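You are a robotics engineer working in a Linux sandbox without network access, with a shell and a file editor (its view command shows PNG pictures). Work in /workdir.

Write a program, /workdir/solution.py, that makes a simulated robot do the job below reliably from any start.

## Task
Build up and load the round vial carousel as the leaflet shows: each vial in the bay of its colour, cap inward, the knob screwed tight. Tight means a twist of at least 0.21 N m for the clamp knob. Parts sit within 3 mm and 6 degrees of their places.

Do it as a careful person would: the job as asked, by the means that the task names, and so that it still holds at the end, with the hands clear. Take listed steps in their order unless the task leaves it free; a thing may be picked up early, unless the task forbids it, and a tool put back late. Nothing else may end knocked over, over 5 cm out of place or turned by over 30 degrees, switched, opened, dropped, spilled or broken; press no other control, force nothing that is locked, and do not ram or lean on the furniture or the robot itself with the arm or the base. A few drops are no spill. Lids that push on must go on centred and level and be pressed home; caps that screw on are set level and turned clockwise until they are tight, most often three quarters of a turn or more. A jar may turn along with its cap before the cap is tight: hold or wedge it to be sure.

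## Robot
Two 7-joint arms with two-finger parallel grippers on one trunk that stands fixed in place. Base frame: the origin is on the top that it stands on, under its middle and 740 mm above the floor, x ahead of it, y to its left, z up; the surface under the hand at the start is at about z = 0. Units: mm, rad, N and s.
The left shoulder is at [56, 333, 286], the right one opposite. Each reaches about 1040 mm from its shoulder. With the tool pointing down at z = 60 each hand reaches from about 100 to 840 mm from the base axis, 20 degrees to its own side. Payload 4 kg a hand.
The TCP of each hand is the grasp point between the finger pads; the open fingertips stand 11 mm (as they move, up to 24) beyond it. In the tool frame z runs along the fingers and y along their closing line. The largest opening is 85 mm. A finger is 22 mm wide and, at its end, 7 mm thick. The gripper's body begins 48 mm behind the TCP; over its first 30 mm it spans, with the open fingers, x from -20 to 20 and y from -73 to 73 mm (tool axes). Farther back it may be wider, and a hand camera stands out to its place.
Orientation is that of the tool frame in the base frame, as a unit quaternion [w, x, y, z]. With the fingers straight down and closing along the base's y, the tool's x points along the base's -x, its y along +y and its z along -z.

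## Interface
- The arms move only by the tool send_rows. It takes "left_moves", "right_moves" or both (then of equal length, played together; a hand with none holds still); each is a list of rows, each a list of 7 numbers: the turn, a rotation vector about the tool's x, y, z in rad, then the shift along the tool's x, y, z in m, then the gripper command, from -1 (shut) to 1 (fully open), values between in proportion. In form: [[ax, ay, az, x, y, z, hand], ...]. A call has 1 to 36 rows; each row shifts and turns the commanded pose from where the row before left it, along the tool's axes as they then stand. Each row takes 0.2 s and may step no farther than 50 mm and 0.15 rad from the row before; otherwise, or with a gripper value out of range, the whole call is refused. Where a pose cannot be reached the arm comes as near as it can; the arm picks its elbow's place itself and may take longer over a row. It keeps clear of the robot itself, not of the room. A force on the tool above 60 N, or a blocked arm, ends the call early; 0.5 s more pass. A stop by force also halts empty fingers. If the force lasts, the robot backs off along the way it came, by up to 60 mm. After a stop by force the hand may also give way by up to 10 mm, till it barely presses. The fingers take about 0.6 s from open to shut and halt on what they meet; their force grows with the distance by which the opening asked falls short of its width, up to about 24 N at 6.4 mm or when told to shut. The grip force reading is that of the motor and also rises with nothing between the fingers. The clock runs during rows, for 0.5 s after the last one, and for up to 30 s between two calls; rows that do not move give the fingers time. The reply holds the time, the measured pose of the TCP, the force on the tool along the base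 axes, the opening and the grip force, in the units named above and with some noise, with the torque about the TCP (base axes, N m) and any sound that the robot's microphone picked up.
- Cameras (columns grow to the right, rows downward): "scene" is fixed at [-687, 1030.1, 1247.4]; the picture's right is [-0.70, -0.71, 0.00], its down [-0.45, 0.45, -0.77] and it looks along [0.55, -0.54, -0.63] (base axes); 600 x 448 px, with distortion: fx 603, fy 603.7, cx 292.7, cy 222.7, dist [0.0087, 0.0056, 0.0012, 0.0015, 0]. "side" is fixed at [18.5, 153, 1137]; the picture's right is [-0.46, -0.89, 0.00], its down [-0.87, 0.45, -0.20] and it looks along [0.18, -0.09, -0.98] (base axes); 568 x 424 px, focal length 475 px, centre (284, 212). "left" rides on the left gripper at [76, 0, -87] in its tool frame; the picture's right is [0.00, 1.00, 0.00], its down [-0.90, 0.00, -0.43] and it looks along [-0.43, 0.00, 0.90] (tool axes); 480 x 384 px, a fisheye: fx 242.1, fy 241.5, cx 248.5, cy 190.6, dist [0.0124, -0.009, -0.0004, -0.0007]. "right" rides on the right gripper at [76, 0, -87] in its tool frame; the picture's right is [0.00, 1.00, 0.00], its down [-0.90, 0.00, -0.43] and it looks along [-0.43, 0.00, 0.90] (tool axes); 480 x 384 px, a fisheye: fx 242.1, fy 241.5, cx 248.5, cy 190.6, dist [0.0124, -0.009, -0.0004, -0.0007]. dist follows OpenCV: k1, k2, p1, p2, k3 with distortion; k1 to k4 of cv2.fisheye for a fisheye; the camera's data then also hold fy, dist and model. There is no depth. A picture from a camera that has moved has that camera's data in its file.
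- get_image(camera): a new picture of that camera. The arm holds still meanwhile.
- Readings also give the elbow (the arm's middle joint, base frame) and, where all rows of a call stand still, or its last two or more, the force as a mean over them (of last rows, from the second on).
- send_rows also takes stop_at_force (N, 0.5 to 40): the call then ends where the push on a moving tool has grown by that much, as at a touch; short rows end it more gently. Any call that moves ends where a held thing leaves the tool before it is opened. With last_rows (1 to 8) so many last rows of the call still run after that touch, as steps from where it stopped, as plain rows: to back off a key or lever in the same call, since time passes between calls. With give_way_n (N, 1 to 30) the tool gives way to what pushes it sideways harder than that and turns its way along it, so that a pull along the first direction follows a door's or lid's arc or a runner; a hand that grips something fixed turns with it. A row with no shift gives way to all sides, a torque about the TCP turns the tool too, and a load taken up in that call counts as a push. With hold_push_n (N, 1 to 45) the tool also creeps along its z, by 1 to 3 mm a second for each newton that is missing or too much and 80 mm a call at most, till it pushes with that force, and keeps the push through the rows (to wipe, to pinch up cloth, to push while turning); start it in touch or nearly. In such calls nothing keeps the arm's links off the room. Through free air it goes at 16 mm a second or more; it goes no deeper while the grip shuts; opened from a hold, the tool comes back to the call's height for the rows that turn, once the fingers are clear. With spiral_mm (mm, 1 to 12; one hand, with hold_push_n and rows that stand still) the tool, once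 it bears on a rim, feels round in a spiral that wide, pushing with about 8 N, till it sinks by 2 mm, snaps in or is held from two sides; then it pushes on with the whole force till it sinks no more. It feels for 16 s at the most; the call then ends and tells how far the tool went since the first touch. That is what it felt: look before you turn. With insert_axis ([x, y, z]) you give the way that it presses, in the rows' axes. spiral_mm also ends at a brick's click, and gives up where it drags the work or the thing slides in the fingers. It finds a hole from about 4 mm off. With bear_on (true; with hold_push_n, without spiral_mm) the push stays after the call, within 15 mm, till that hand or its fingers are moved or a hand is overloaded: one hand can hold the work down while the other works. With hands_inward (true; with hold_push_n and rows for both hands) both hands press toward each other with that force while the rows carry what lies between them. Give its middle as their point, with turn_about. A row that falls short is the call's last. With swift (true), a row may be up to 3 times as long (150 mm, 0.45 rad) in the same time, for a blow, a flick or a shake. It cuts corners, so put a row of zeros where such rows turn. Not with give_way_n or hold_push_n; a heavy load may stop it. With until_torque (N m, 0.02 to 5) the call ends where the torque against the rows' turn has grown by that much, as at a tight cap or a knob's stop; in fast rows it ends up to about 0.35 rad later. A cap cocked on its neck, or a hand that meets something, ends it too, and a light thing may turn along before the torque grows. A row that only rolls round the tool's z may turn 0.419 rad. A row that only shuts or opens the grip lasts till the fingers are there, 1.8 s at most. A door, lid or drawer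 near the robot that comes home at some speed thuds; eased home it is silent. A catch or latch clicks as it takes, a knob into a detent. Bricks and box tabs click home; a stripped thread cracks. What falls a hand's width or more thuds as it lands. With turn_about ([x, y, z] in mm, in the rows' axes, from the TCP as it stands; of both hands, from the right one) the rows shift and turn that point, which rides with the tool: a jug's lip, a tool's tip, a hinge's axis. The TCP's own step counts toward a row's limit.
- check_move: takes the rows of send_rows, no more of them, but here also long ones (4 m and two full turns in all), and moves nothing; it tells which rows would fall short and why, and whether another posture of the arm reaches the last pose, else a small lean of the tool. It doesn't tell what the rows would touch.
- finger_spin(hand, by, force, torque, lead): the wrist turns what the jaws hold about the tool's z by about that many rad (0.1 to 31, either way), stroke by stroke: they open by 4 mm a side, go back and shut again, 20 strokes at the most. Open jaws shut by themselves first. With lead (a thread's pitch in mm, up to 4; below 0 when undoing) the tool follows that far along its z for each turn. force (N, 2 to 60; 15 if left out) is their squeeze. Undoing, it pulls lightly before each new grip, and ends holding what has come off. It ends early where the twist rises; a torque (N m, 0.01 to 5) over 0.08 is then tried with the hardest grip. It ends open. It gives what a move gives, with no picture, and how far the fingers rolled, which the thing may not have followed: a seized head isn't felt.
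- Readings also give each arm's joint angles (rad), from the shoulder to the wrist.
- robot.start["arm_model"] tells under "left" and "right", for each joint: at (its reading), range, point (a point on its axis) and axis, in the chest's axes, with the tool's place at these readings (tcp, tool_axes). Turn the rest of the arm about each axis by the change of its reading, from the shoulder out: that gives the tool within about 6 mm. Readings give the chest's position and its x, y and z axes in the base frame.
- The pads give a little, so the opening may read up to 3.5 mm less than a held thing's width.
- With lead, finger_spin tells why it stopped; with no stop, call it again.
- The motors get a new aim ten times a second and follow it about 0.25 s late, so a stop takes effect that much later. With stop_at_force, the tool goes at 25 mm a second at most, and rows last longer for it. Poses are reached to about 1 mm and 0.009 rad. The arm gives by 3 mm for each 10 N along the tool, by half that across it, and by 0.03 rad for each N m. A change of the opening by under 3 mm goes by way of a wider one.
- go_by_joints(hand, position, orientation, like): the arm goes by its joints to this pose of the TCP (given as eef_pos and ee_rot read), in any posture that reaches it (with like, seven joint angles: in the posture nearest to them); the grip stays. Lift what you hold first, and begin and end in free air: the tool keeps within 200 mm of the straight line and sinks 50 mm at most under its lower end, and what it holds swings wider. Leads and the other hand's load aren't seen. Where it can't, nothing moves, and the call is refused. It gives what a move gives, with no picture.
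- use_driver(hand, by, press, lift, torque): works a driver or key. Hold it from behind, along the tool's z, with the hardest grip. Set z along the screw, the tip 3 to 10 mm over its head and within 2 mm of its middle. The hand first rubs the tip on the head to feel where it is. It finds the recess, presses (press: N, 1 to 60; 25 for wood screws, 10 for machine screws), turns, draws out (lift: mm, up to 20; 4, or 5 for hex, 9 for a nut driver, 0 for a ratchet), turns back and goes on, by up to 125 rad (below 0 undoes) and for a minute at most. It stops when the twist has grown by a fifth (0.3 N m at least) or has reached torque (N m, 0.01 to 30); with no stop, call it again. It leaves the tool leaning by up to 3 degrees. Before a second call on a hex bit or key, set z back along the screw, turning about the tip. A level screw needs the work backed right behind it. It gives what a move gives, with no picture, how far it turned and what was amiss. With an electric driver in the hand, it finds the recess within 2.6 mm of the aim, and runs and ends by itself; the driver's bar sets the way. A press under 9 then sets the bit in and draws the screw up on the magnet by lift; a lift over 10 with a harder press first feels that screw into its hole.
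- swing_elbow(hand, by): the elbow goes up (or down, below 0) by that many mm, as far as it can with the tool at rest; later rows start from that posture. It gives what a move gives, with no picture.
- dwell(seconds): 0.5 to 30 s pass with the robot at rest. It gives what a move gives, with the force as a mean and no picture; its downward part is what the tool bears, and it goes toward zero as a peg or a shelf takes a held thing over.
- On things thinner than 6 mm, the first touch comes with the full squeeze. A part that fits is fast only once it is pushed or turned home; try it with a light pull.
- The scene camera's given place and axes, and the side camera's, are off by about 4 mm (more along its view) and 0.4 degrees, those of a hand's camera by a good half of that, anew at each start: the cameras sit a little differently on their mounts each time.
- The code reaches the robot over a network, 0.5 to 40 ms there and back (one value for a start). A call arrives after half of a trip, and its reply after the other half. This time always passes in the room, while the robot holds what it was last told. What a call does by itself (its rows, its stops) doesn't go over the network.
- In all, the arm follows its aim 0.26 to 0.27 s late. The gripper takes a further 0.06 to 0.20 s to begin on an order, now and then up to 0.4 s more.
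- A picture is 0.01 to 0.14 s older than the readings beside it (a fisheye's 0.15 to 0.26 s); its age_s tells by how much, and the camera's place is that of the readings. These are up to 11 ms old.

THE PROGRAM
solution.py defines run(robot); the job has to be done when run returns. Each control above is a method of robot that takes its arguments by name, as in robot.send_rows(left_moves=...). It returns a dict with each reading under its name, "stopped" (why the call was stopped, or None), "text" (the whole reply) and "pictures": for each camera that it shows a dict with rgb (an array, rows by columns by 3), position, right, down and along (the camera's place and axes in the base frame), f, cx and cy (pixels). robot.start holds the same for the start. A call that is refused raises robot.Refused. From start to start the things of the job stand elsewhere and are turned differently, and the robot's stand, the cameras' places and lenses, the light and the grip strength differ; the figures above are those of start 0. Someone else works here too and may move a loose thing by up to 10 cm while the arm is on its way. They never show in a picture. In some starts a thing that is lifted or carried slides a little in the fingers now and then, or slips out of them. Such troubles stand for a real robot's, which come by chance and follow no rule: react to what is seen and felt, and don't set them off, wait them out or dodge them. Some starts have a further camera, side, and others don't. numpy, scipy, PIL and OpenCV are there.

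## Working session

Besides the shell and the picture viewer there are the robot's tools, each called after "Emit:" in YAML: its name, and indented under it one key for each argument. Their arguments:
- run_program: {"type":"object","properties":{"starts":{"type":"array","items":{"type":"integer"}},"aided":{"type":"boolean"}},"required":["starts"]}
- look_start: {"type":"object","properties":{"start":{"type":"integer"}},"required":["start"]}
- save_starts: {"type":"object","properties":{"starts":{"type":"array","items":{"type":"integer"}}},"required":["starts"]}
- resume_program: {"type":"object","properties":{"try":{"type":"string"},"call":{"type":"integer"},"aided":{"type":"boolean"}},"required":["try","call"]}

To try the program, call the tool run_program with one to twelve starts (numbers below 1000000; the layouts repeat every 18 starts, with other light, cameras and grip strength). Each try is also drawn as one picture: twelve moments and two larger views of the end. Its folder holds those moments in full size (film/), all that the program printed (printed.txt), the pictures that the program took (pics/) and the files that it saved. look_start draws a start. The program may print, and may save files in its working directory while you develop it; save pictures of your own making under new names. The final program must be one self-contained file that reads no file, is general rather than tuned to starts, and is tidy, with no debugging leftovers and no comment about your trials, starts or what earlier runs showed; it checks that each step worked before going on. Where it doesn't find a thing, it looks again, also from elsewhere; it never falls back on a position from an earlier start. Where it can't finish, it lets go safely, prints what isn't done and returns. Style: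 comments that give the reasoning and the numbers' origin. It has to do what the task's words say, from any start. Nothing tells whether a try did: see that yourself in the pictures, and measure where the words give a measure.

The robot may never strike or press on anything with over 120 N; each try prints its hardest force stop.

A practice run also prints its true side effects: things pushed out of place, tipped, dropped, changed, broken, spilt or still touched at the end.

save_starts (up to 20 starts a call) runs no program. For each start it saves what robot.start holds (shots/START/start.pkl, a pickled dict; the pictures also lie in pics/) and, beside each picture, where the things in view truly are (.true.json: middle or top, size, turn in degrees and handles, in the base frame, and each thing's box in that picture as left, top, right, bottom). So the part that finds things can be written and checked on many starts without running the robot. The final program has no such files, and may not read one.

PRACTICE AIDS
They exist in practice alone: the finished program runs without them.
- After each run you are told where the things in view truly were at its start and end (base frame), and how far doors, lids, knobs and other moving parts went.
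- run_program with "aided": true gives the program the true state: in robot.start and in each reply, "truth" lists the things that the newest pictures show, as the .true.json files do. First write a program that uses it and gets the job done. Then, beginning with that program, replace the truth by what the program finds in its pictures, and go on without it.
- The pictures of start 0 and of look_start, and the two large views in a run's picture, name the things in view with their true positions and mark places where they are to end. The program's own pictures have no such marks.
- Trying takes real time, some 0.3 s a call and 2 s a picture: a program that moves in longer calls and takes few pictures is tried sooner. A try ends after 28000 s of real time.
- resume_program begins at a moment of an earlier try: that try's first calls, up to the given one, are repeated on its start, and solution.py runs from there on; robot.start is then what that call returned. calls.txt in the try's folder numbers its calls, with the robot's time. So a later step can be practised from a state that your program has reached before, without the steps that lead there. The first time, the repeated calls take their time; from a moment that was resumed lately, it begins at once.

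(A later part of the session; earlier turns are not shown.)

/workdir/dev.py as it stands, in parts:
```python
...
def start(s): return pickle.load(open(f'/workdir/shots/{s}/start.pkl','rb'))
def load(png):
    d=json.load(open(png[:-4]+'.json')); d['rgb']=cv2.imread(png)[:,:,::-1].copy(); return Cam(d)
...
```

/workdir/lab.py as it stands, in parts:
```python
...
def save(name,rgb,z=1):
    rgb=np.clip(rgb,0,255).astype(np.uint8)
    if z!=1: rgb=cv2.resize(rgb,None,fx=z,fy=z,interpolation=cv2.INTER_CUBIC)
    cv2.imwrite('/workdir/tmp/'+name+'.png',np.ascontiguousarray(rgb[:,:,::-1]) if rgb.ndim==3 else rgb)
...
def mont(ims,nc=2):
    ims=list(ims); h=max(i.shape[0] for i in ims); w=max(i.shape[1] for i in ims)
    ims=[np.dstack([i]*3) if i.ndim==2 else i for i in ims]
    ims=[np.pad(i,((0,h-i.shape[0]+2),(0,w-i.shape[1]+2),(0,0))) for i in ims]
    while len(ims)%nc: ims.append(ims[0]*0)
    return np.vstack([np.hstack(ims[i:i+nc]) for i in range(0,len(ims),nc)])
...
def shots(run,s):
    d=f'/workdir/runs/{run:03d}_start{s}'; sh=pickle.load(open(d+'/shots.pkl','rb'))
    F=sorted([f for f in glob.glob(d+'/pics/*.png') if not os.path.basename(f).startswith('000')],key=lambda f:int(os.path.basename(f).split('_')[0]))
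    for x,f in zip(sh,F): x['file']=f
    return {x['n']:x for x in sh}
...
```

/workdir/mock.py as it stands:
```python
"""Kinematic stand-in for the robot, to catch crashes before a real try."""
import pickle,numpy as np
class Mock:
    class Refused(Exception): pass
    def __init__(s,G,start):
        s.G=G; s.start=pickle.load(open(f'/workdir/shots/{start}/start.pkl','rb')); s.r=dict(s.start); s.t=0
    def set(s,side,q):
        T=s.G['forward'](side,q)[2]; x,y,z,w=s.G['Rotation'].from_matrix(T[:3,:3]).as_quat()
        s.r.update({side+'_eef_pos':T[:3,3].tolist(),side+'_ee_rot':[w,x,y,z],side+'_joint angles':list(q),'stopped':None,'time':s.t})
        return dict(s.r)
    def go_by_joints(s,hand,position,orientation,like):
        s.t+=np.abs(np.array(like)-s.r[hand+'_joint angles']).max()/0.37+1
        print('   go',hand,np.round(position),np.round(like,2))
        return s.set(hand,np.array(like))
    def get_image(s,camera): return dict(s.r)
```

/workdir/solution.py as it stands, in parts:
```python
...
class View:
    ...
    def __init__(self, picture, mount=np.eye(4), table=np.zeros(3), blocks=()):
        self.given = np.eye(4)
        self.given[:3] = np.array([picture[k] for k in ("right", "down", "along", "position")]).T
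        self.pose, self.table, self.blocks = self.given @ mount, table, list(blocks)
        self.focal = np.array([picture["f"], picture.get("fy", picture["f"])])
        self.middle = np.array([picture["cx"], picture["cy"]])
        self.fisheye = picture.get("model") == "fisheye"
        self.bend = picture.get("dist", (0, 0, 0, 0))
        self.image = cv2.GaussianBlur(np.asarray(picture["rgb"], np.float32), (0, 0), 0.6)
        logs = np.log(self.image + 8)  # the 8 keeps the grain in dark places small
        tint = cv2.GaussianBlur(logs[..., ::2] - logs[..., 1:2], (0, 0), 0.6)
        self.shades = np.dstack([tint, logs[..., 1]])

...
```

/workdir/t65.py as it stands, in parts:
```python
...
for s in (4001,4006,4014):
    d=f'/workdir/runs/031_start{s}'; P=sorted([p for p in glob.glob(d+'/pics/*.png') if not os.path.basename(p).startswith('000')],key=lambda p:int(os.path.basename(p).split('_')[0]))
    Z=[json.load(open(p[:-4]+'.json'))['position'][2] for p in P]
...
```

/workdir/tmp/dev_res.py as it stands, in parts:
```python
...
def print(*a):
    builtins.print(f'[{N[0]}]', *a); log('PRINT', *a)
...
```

View /workdir/runs/031_start4006/film.png

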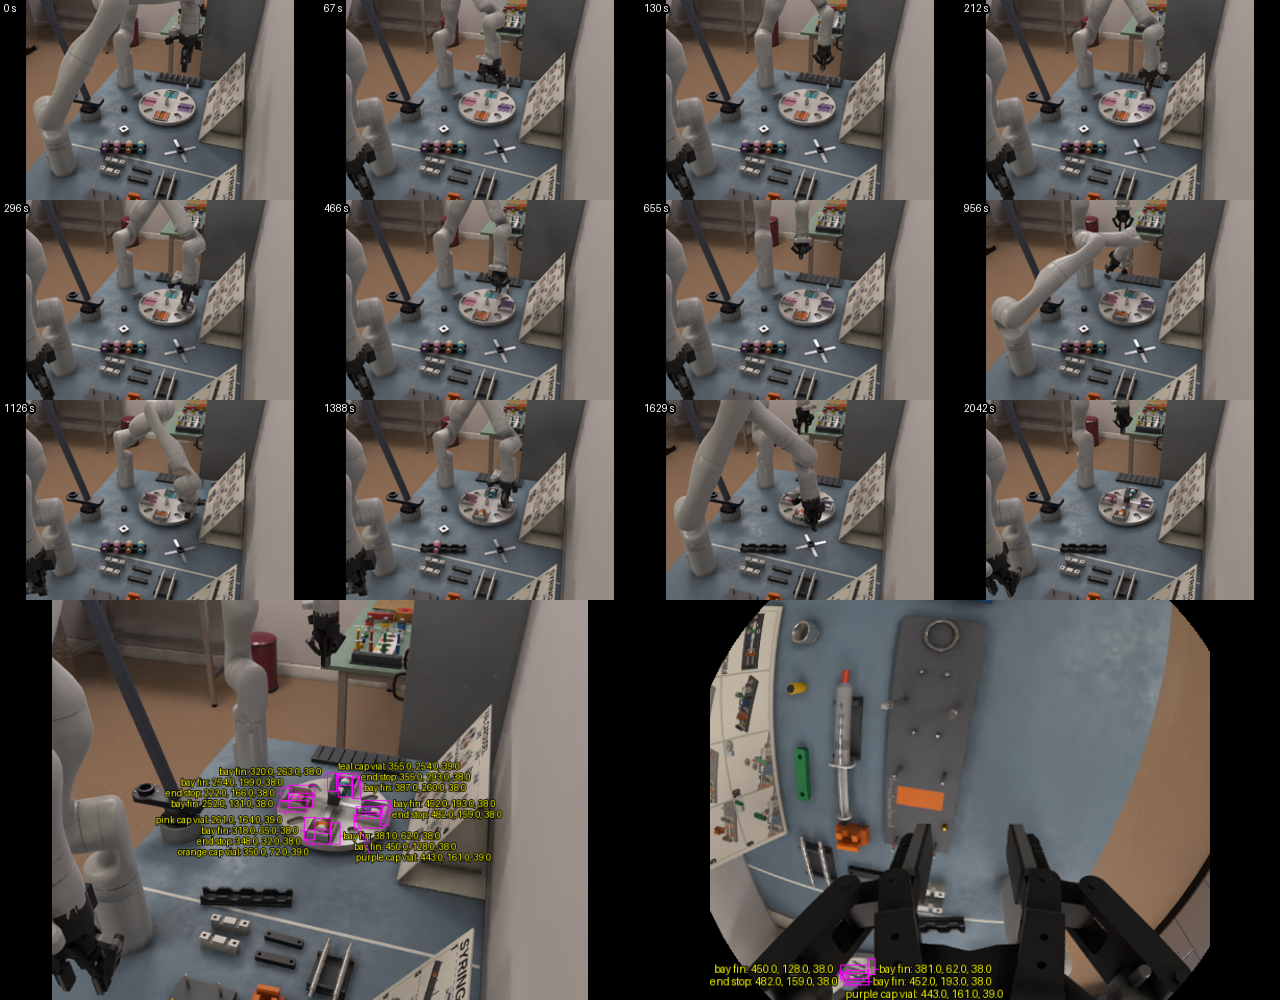

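```bash
cd /workdir; export OMP_NUM_THREADS=1 OPENBLAS_NUM_THREADS=1; grep -h -i "finger_spin" runs/028_start2000/log.txt | cut -c1-330 | tail -3; echo; grep -n -i -E "open\(|pickle|truth|imwrite|start [0-9]|trial|earlier run|debug|TODO" solution.py | head; sed -n 1,40p solution.py; cat > t66.py <<'E'
from lab import *
ims=[]
for s,idx in ((4001,(15,16,17,20,23,36,37,38)),(4006,(40,41,42,46,47,52,53,54)),(4014,(33,35,39,41,42,43,44,45))):
    d=f'/workdir/runs/031_start{s}'; P=sorted([p for p in glob.glob(d+'/pics/*.png') if not os.path.basename(p).startswith('000')],key=lambda p:int(os.path.basename(p).split('_')[0]))
    for k in idx:
        im=cv2.resize(cv2.imread(P[k])[:,:,::-1].copy(),None,fx=0.75,fy=0.75,interpolation=cv2.INTER_AREA); cv2.putText(im,f'{s} {k}',(5,18),0,0.6,(255,255,0),2); ims.append(im)
save('a',mont(ims,4))
E
python t66.py
```

```text
   #893 t1787 finger_spin {'by': 25, 'force': 20, 'torque': 0.33, 'lead': 1.25} p[352.1 162.7 101.2] F[-0.4  0.   0.2] T[3. 0. 0.] w47.8 g0.0 | fingers rolled: 17.977 | strokes: 6
   #894 t1846 finger_spin {'by': 25, 'force': 20, 'torque': 0.33, 'lead': 1.25} p[351.9 163.3 100.7] F[-0.5  0.3  0.2] T[ 1.  3. -1.] w47.2 g0.1 | fingers rolled: 12.566 | strokes: 5
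   #895 t1899 finger_spin {'by': 25, 'force': 20, 'torque': 0.33, 'lead': 1.25} p[350.9 163.   99.1] F[0.4 0.  0.8] T[ 1. -2.  2.] w47.3 g0.1 | fingers rolled: 7.383 | strokes: 5 | stopped: the twist at the wrist rose to the torque asked for

"""Build up and load the round vial carousel, in the leaflet's order.

Eight fins, four end stops, four vials, the collar, the spider and the knob go onto the disc.
Everything is found with the hand cameras, which are first calibrated on the disc's markings.
Each move is checked against a model of the table top before it is made, each part is felt
into its seat, and each result is looked at before the next step.

Lengths are in mm, angles in rad, and poses are 4 x 4 matrices in the base frame. The sizes of
the kit, the gripper and the furniture were measured in calibrated pictures and by touch.
"""
import math
from contextlib import contextmanager
from dataclasses import dataclass, field, replace
from functools import cached_property
from itertools import combinations, product

import cv2
import numpy as np
from scipy.optimize import least_squares, linear_sum_assignment
from scipy.sparse.csgraph import dijkstra
from scipy.spatial.distance import cdist
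from scipy.spatial.transform import Rotation

PI = math.pi


class Trouble(Exception):
    """A step did not work out; whoever catches this looks again and tries another way."""


class Gone(Trouble):
    """A part is not where it was. It is to be looked for at the `places`, and may be at a `likely`
    pose. If someone has `moved` it, they may have moved its holder too."""

    def __init__(self, why, part, places, likely=(), moved=False):
        super().__init__(f"the {part.kind.name} {why}")
        self.part, self.places, self.likely, self.moved = part, places, list(likely), moved


@contextmanager
```

View /workdir/tmp/a.png

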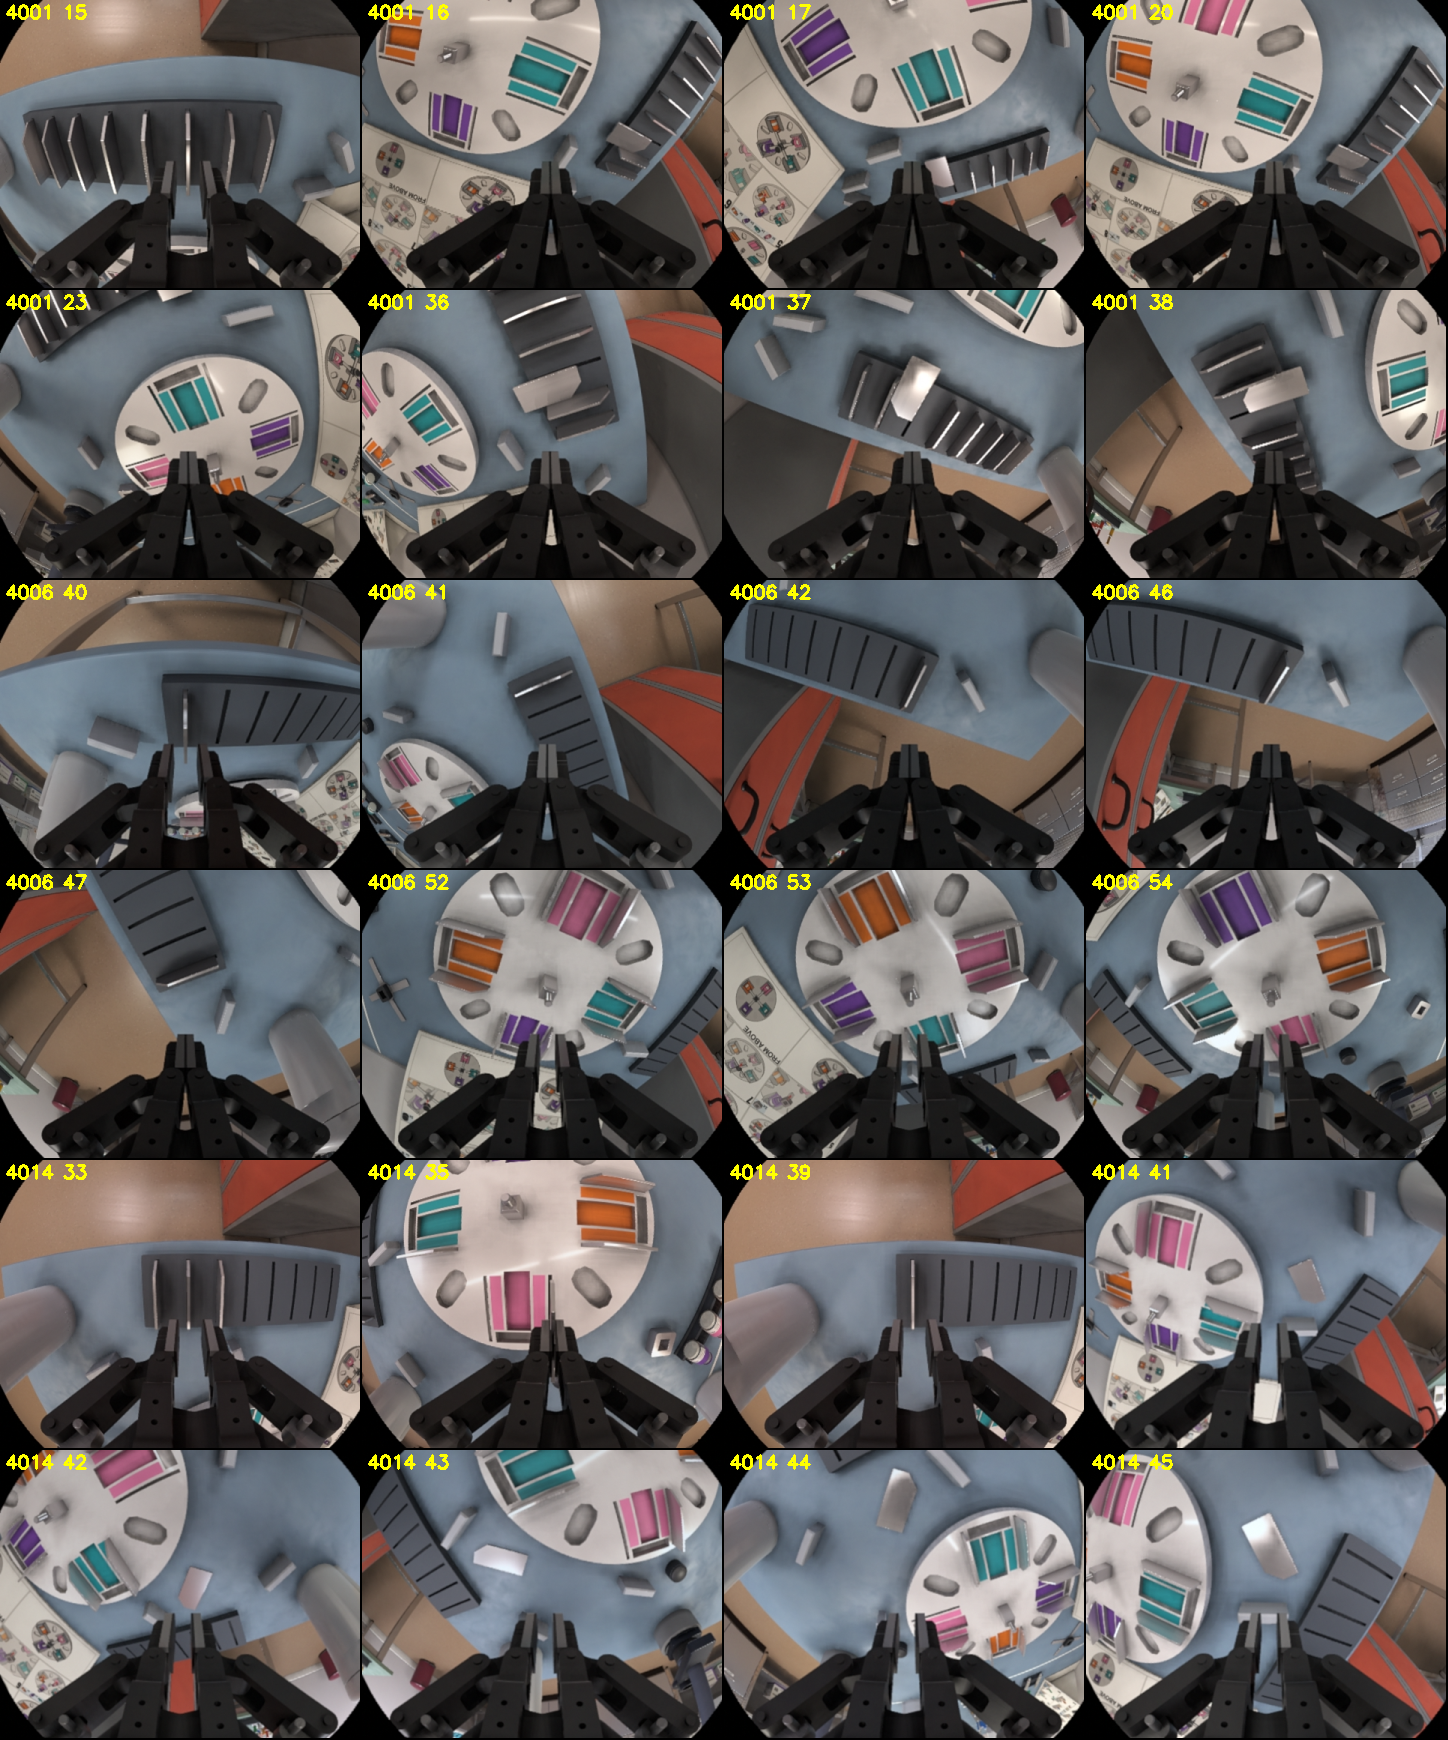

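```bash
cd /workdir; export OMP_NUM_THREADS=1 OPENBLAS_NUM_THREADS=1; cat > t66.py <<'E'
from lab import *
ims=[]
def PP(s): return sorted([p for p in glob.glob(f'/workdir/runs/031_start{s}/pics/*.png') if not os.path.basename(p).startswith('000')],key=lambda p:int(os.path.basename(p).split('_')[0]))
z=''.join('H' if json.load(open(p[:-4]+'.json'))['position'][2]>195 else '.' for p in PP(4011)); print(z)
import re
runs=[m.start() for m in re.finditer('H{4,}',z)]; print(runs)
for s,idx in ((4006,(62,63,64,65,66,68,70,71)),(4011,[k+j for k in runs[1:3] for j in (-1,0,1,2)])):
    P=PP(s)
    for k in idx:
        im=cv2.resize(cv2.imread(P[k])[:,:,::-1].copy(),None,fx=0.75,fy=0.75,interpolation=cv2.INTER_AREA); cv2.putText(im,f'{s} {k}',(5,18),0,0.6,(255,255,0),2); ims.append(im)
save('a',mont(ims,4))
E
python t66.py; cmp solution.py runs/031_start4014/solution.py && echo "solution.py is the tested file"
```

```text
HHHHHHHHHHHHHHH..H..H..H.HHHHHHHHH..HHHHH...........HHHH.............HHHHH..H..H.....HHHHH.HHHHH..HHHHH..HHHHH
[0, 25, 36, 52, 69, 85, 91, 98, 105]
solution.py is the tested file
```

View /workdir/tmp/a.png

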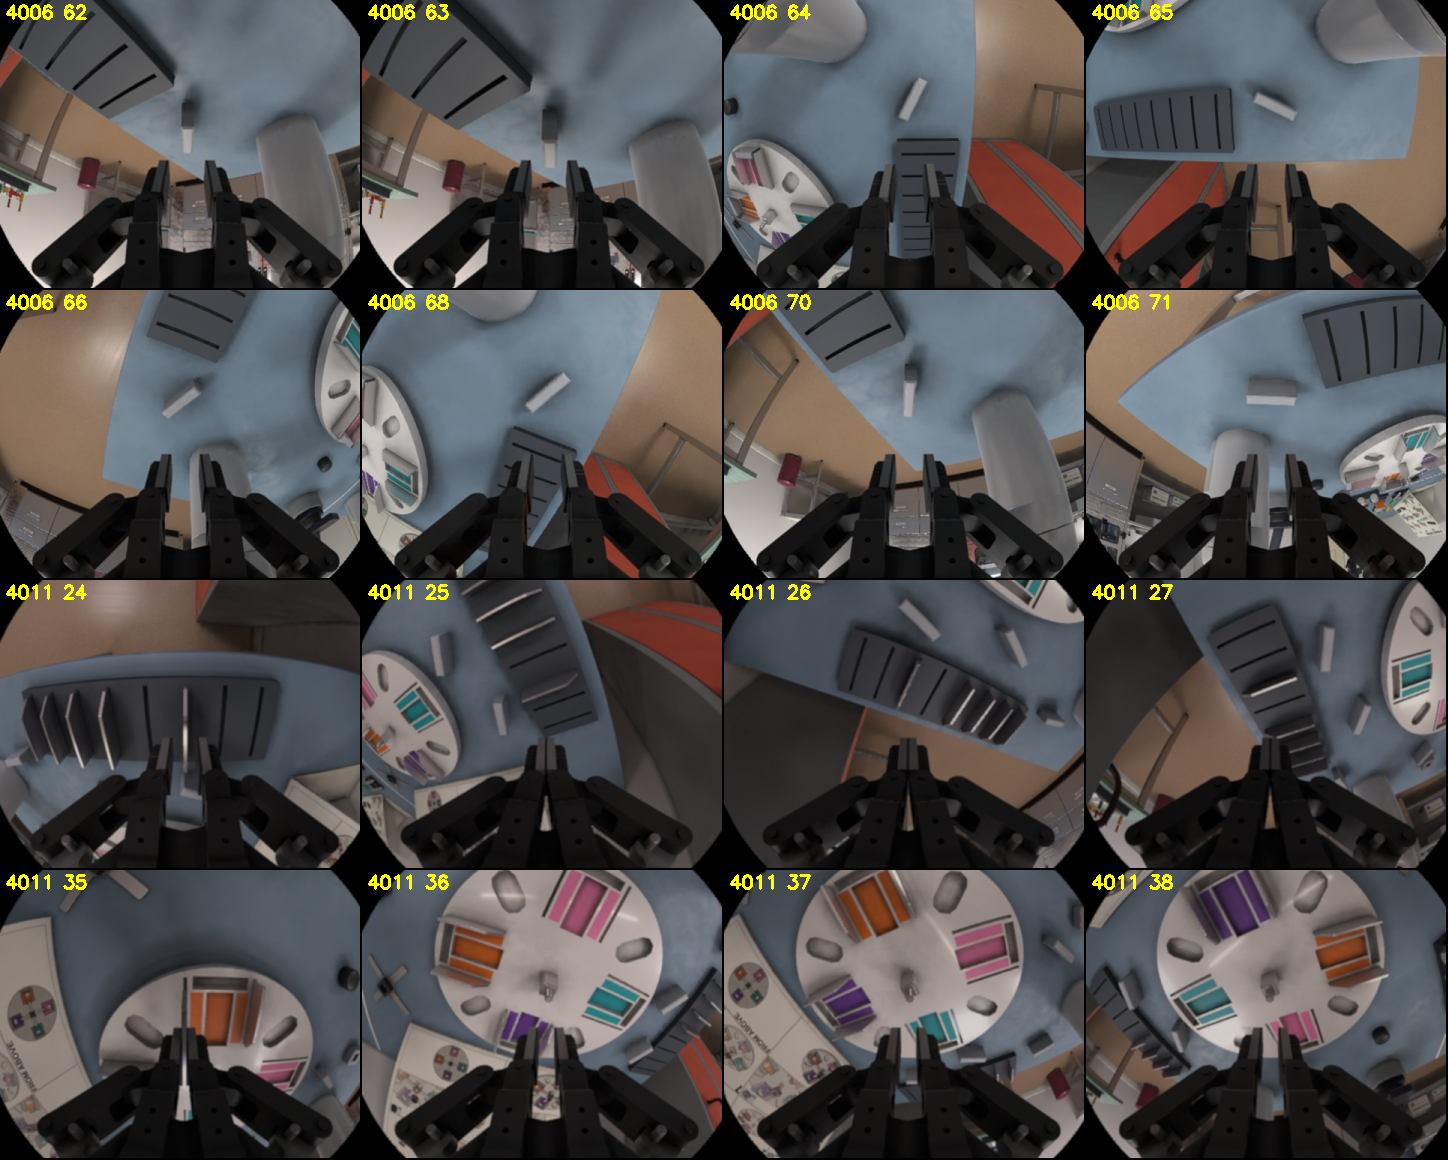

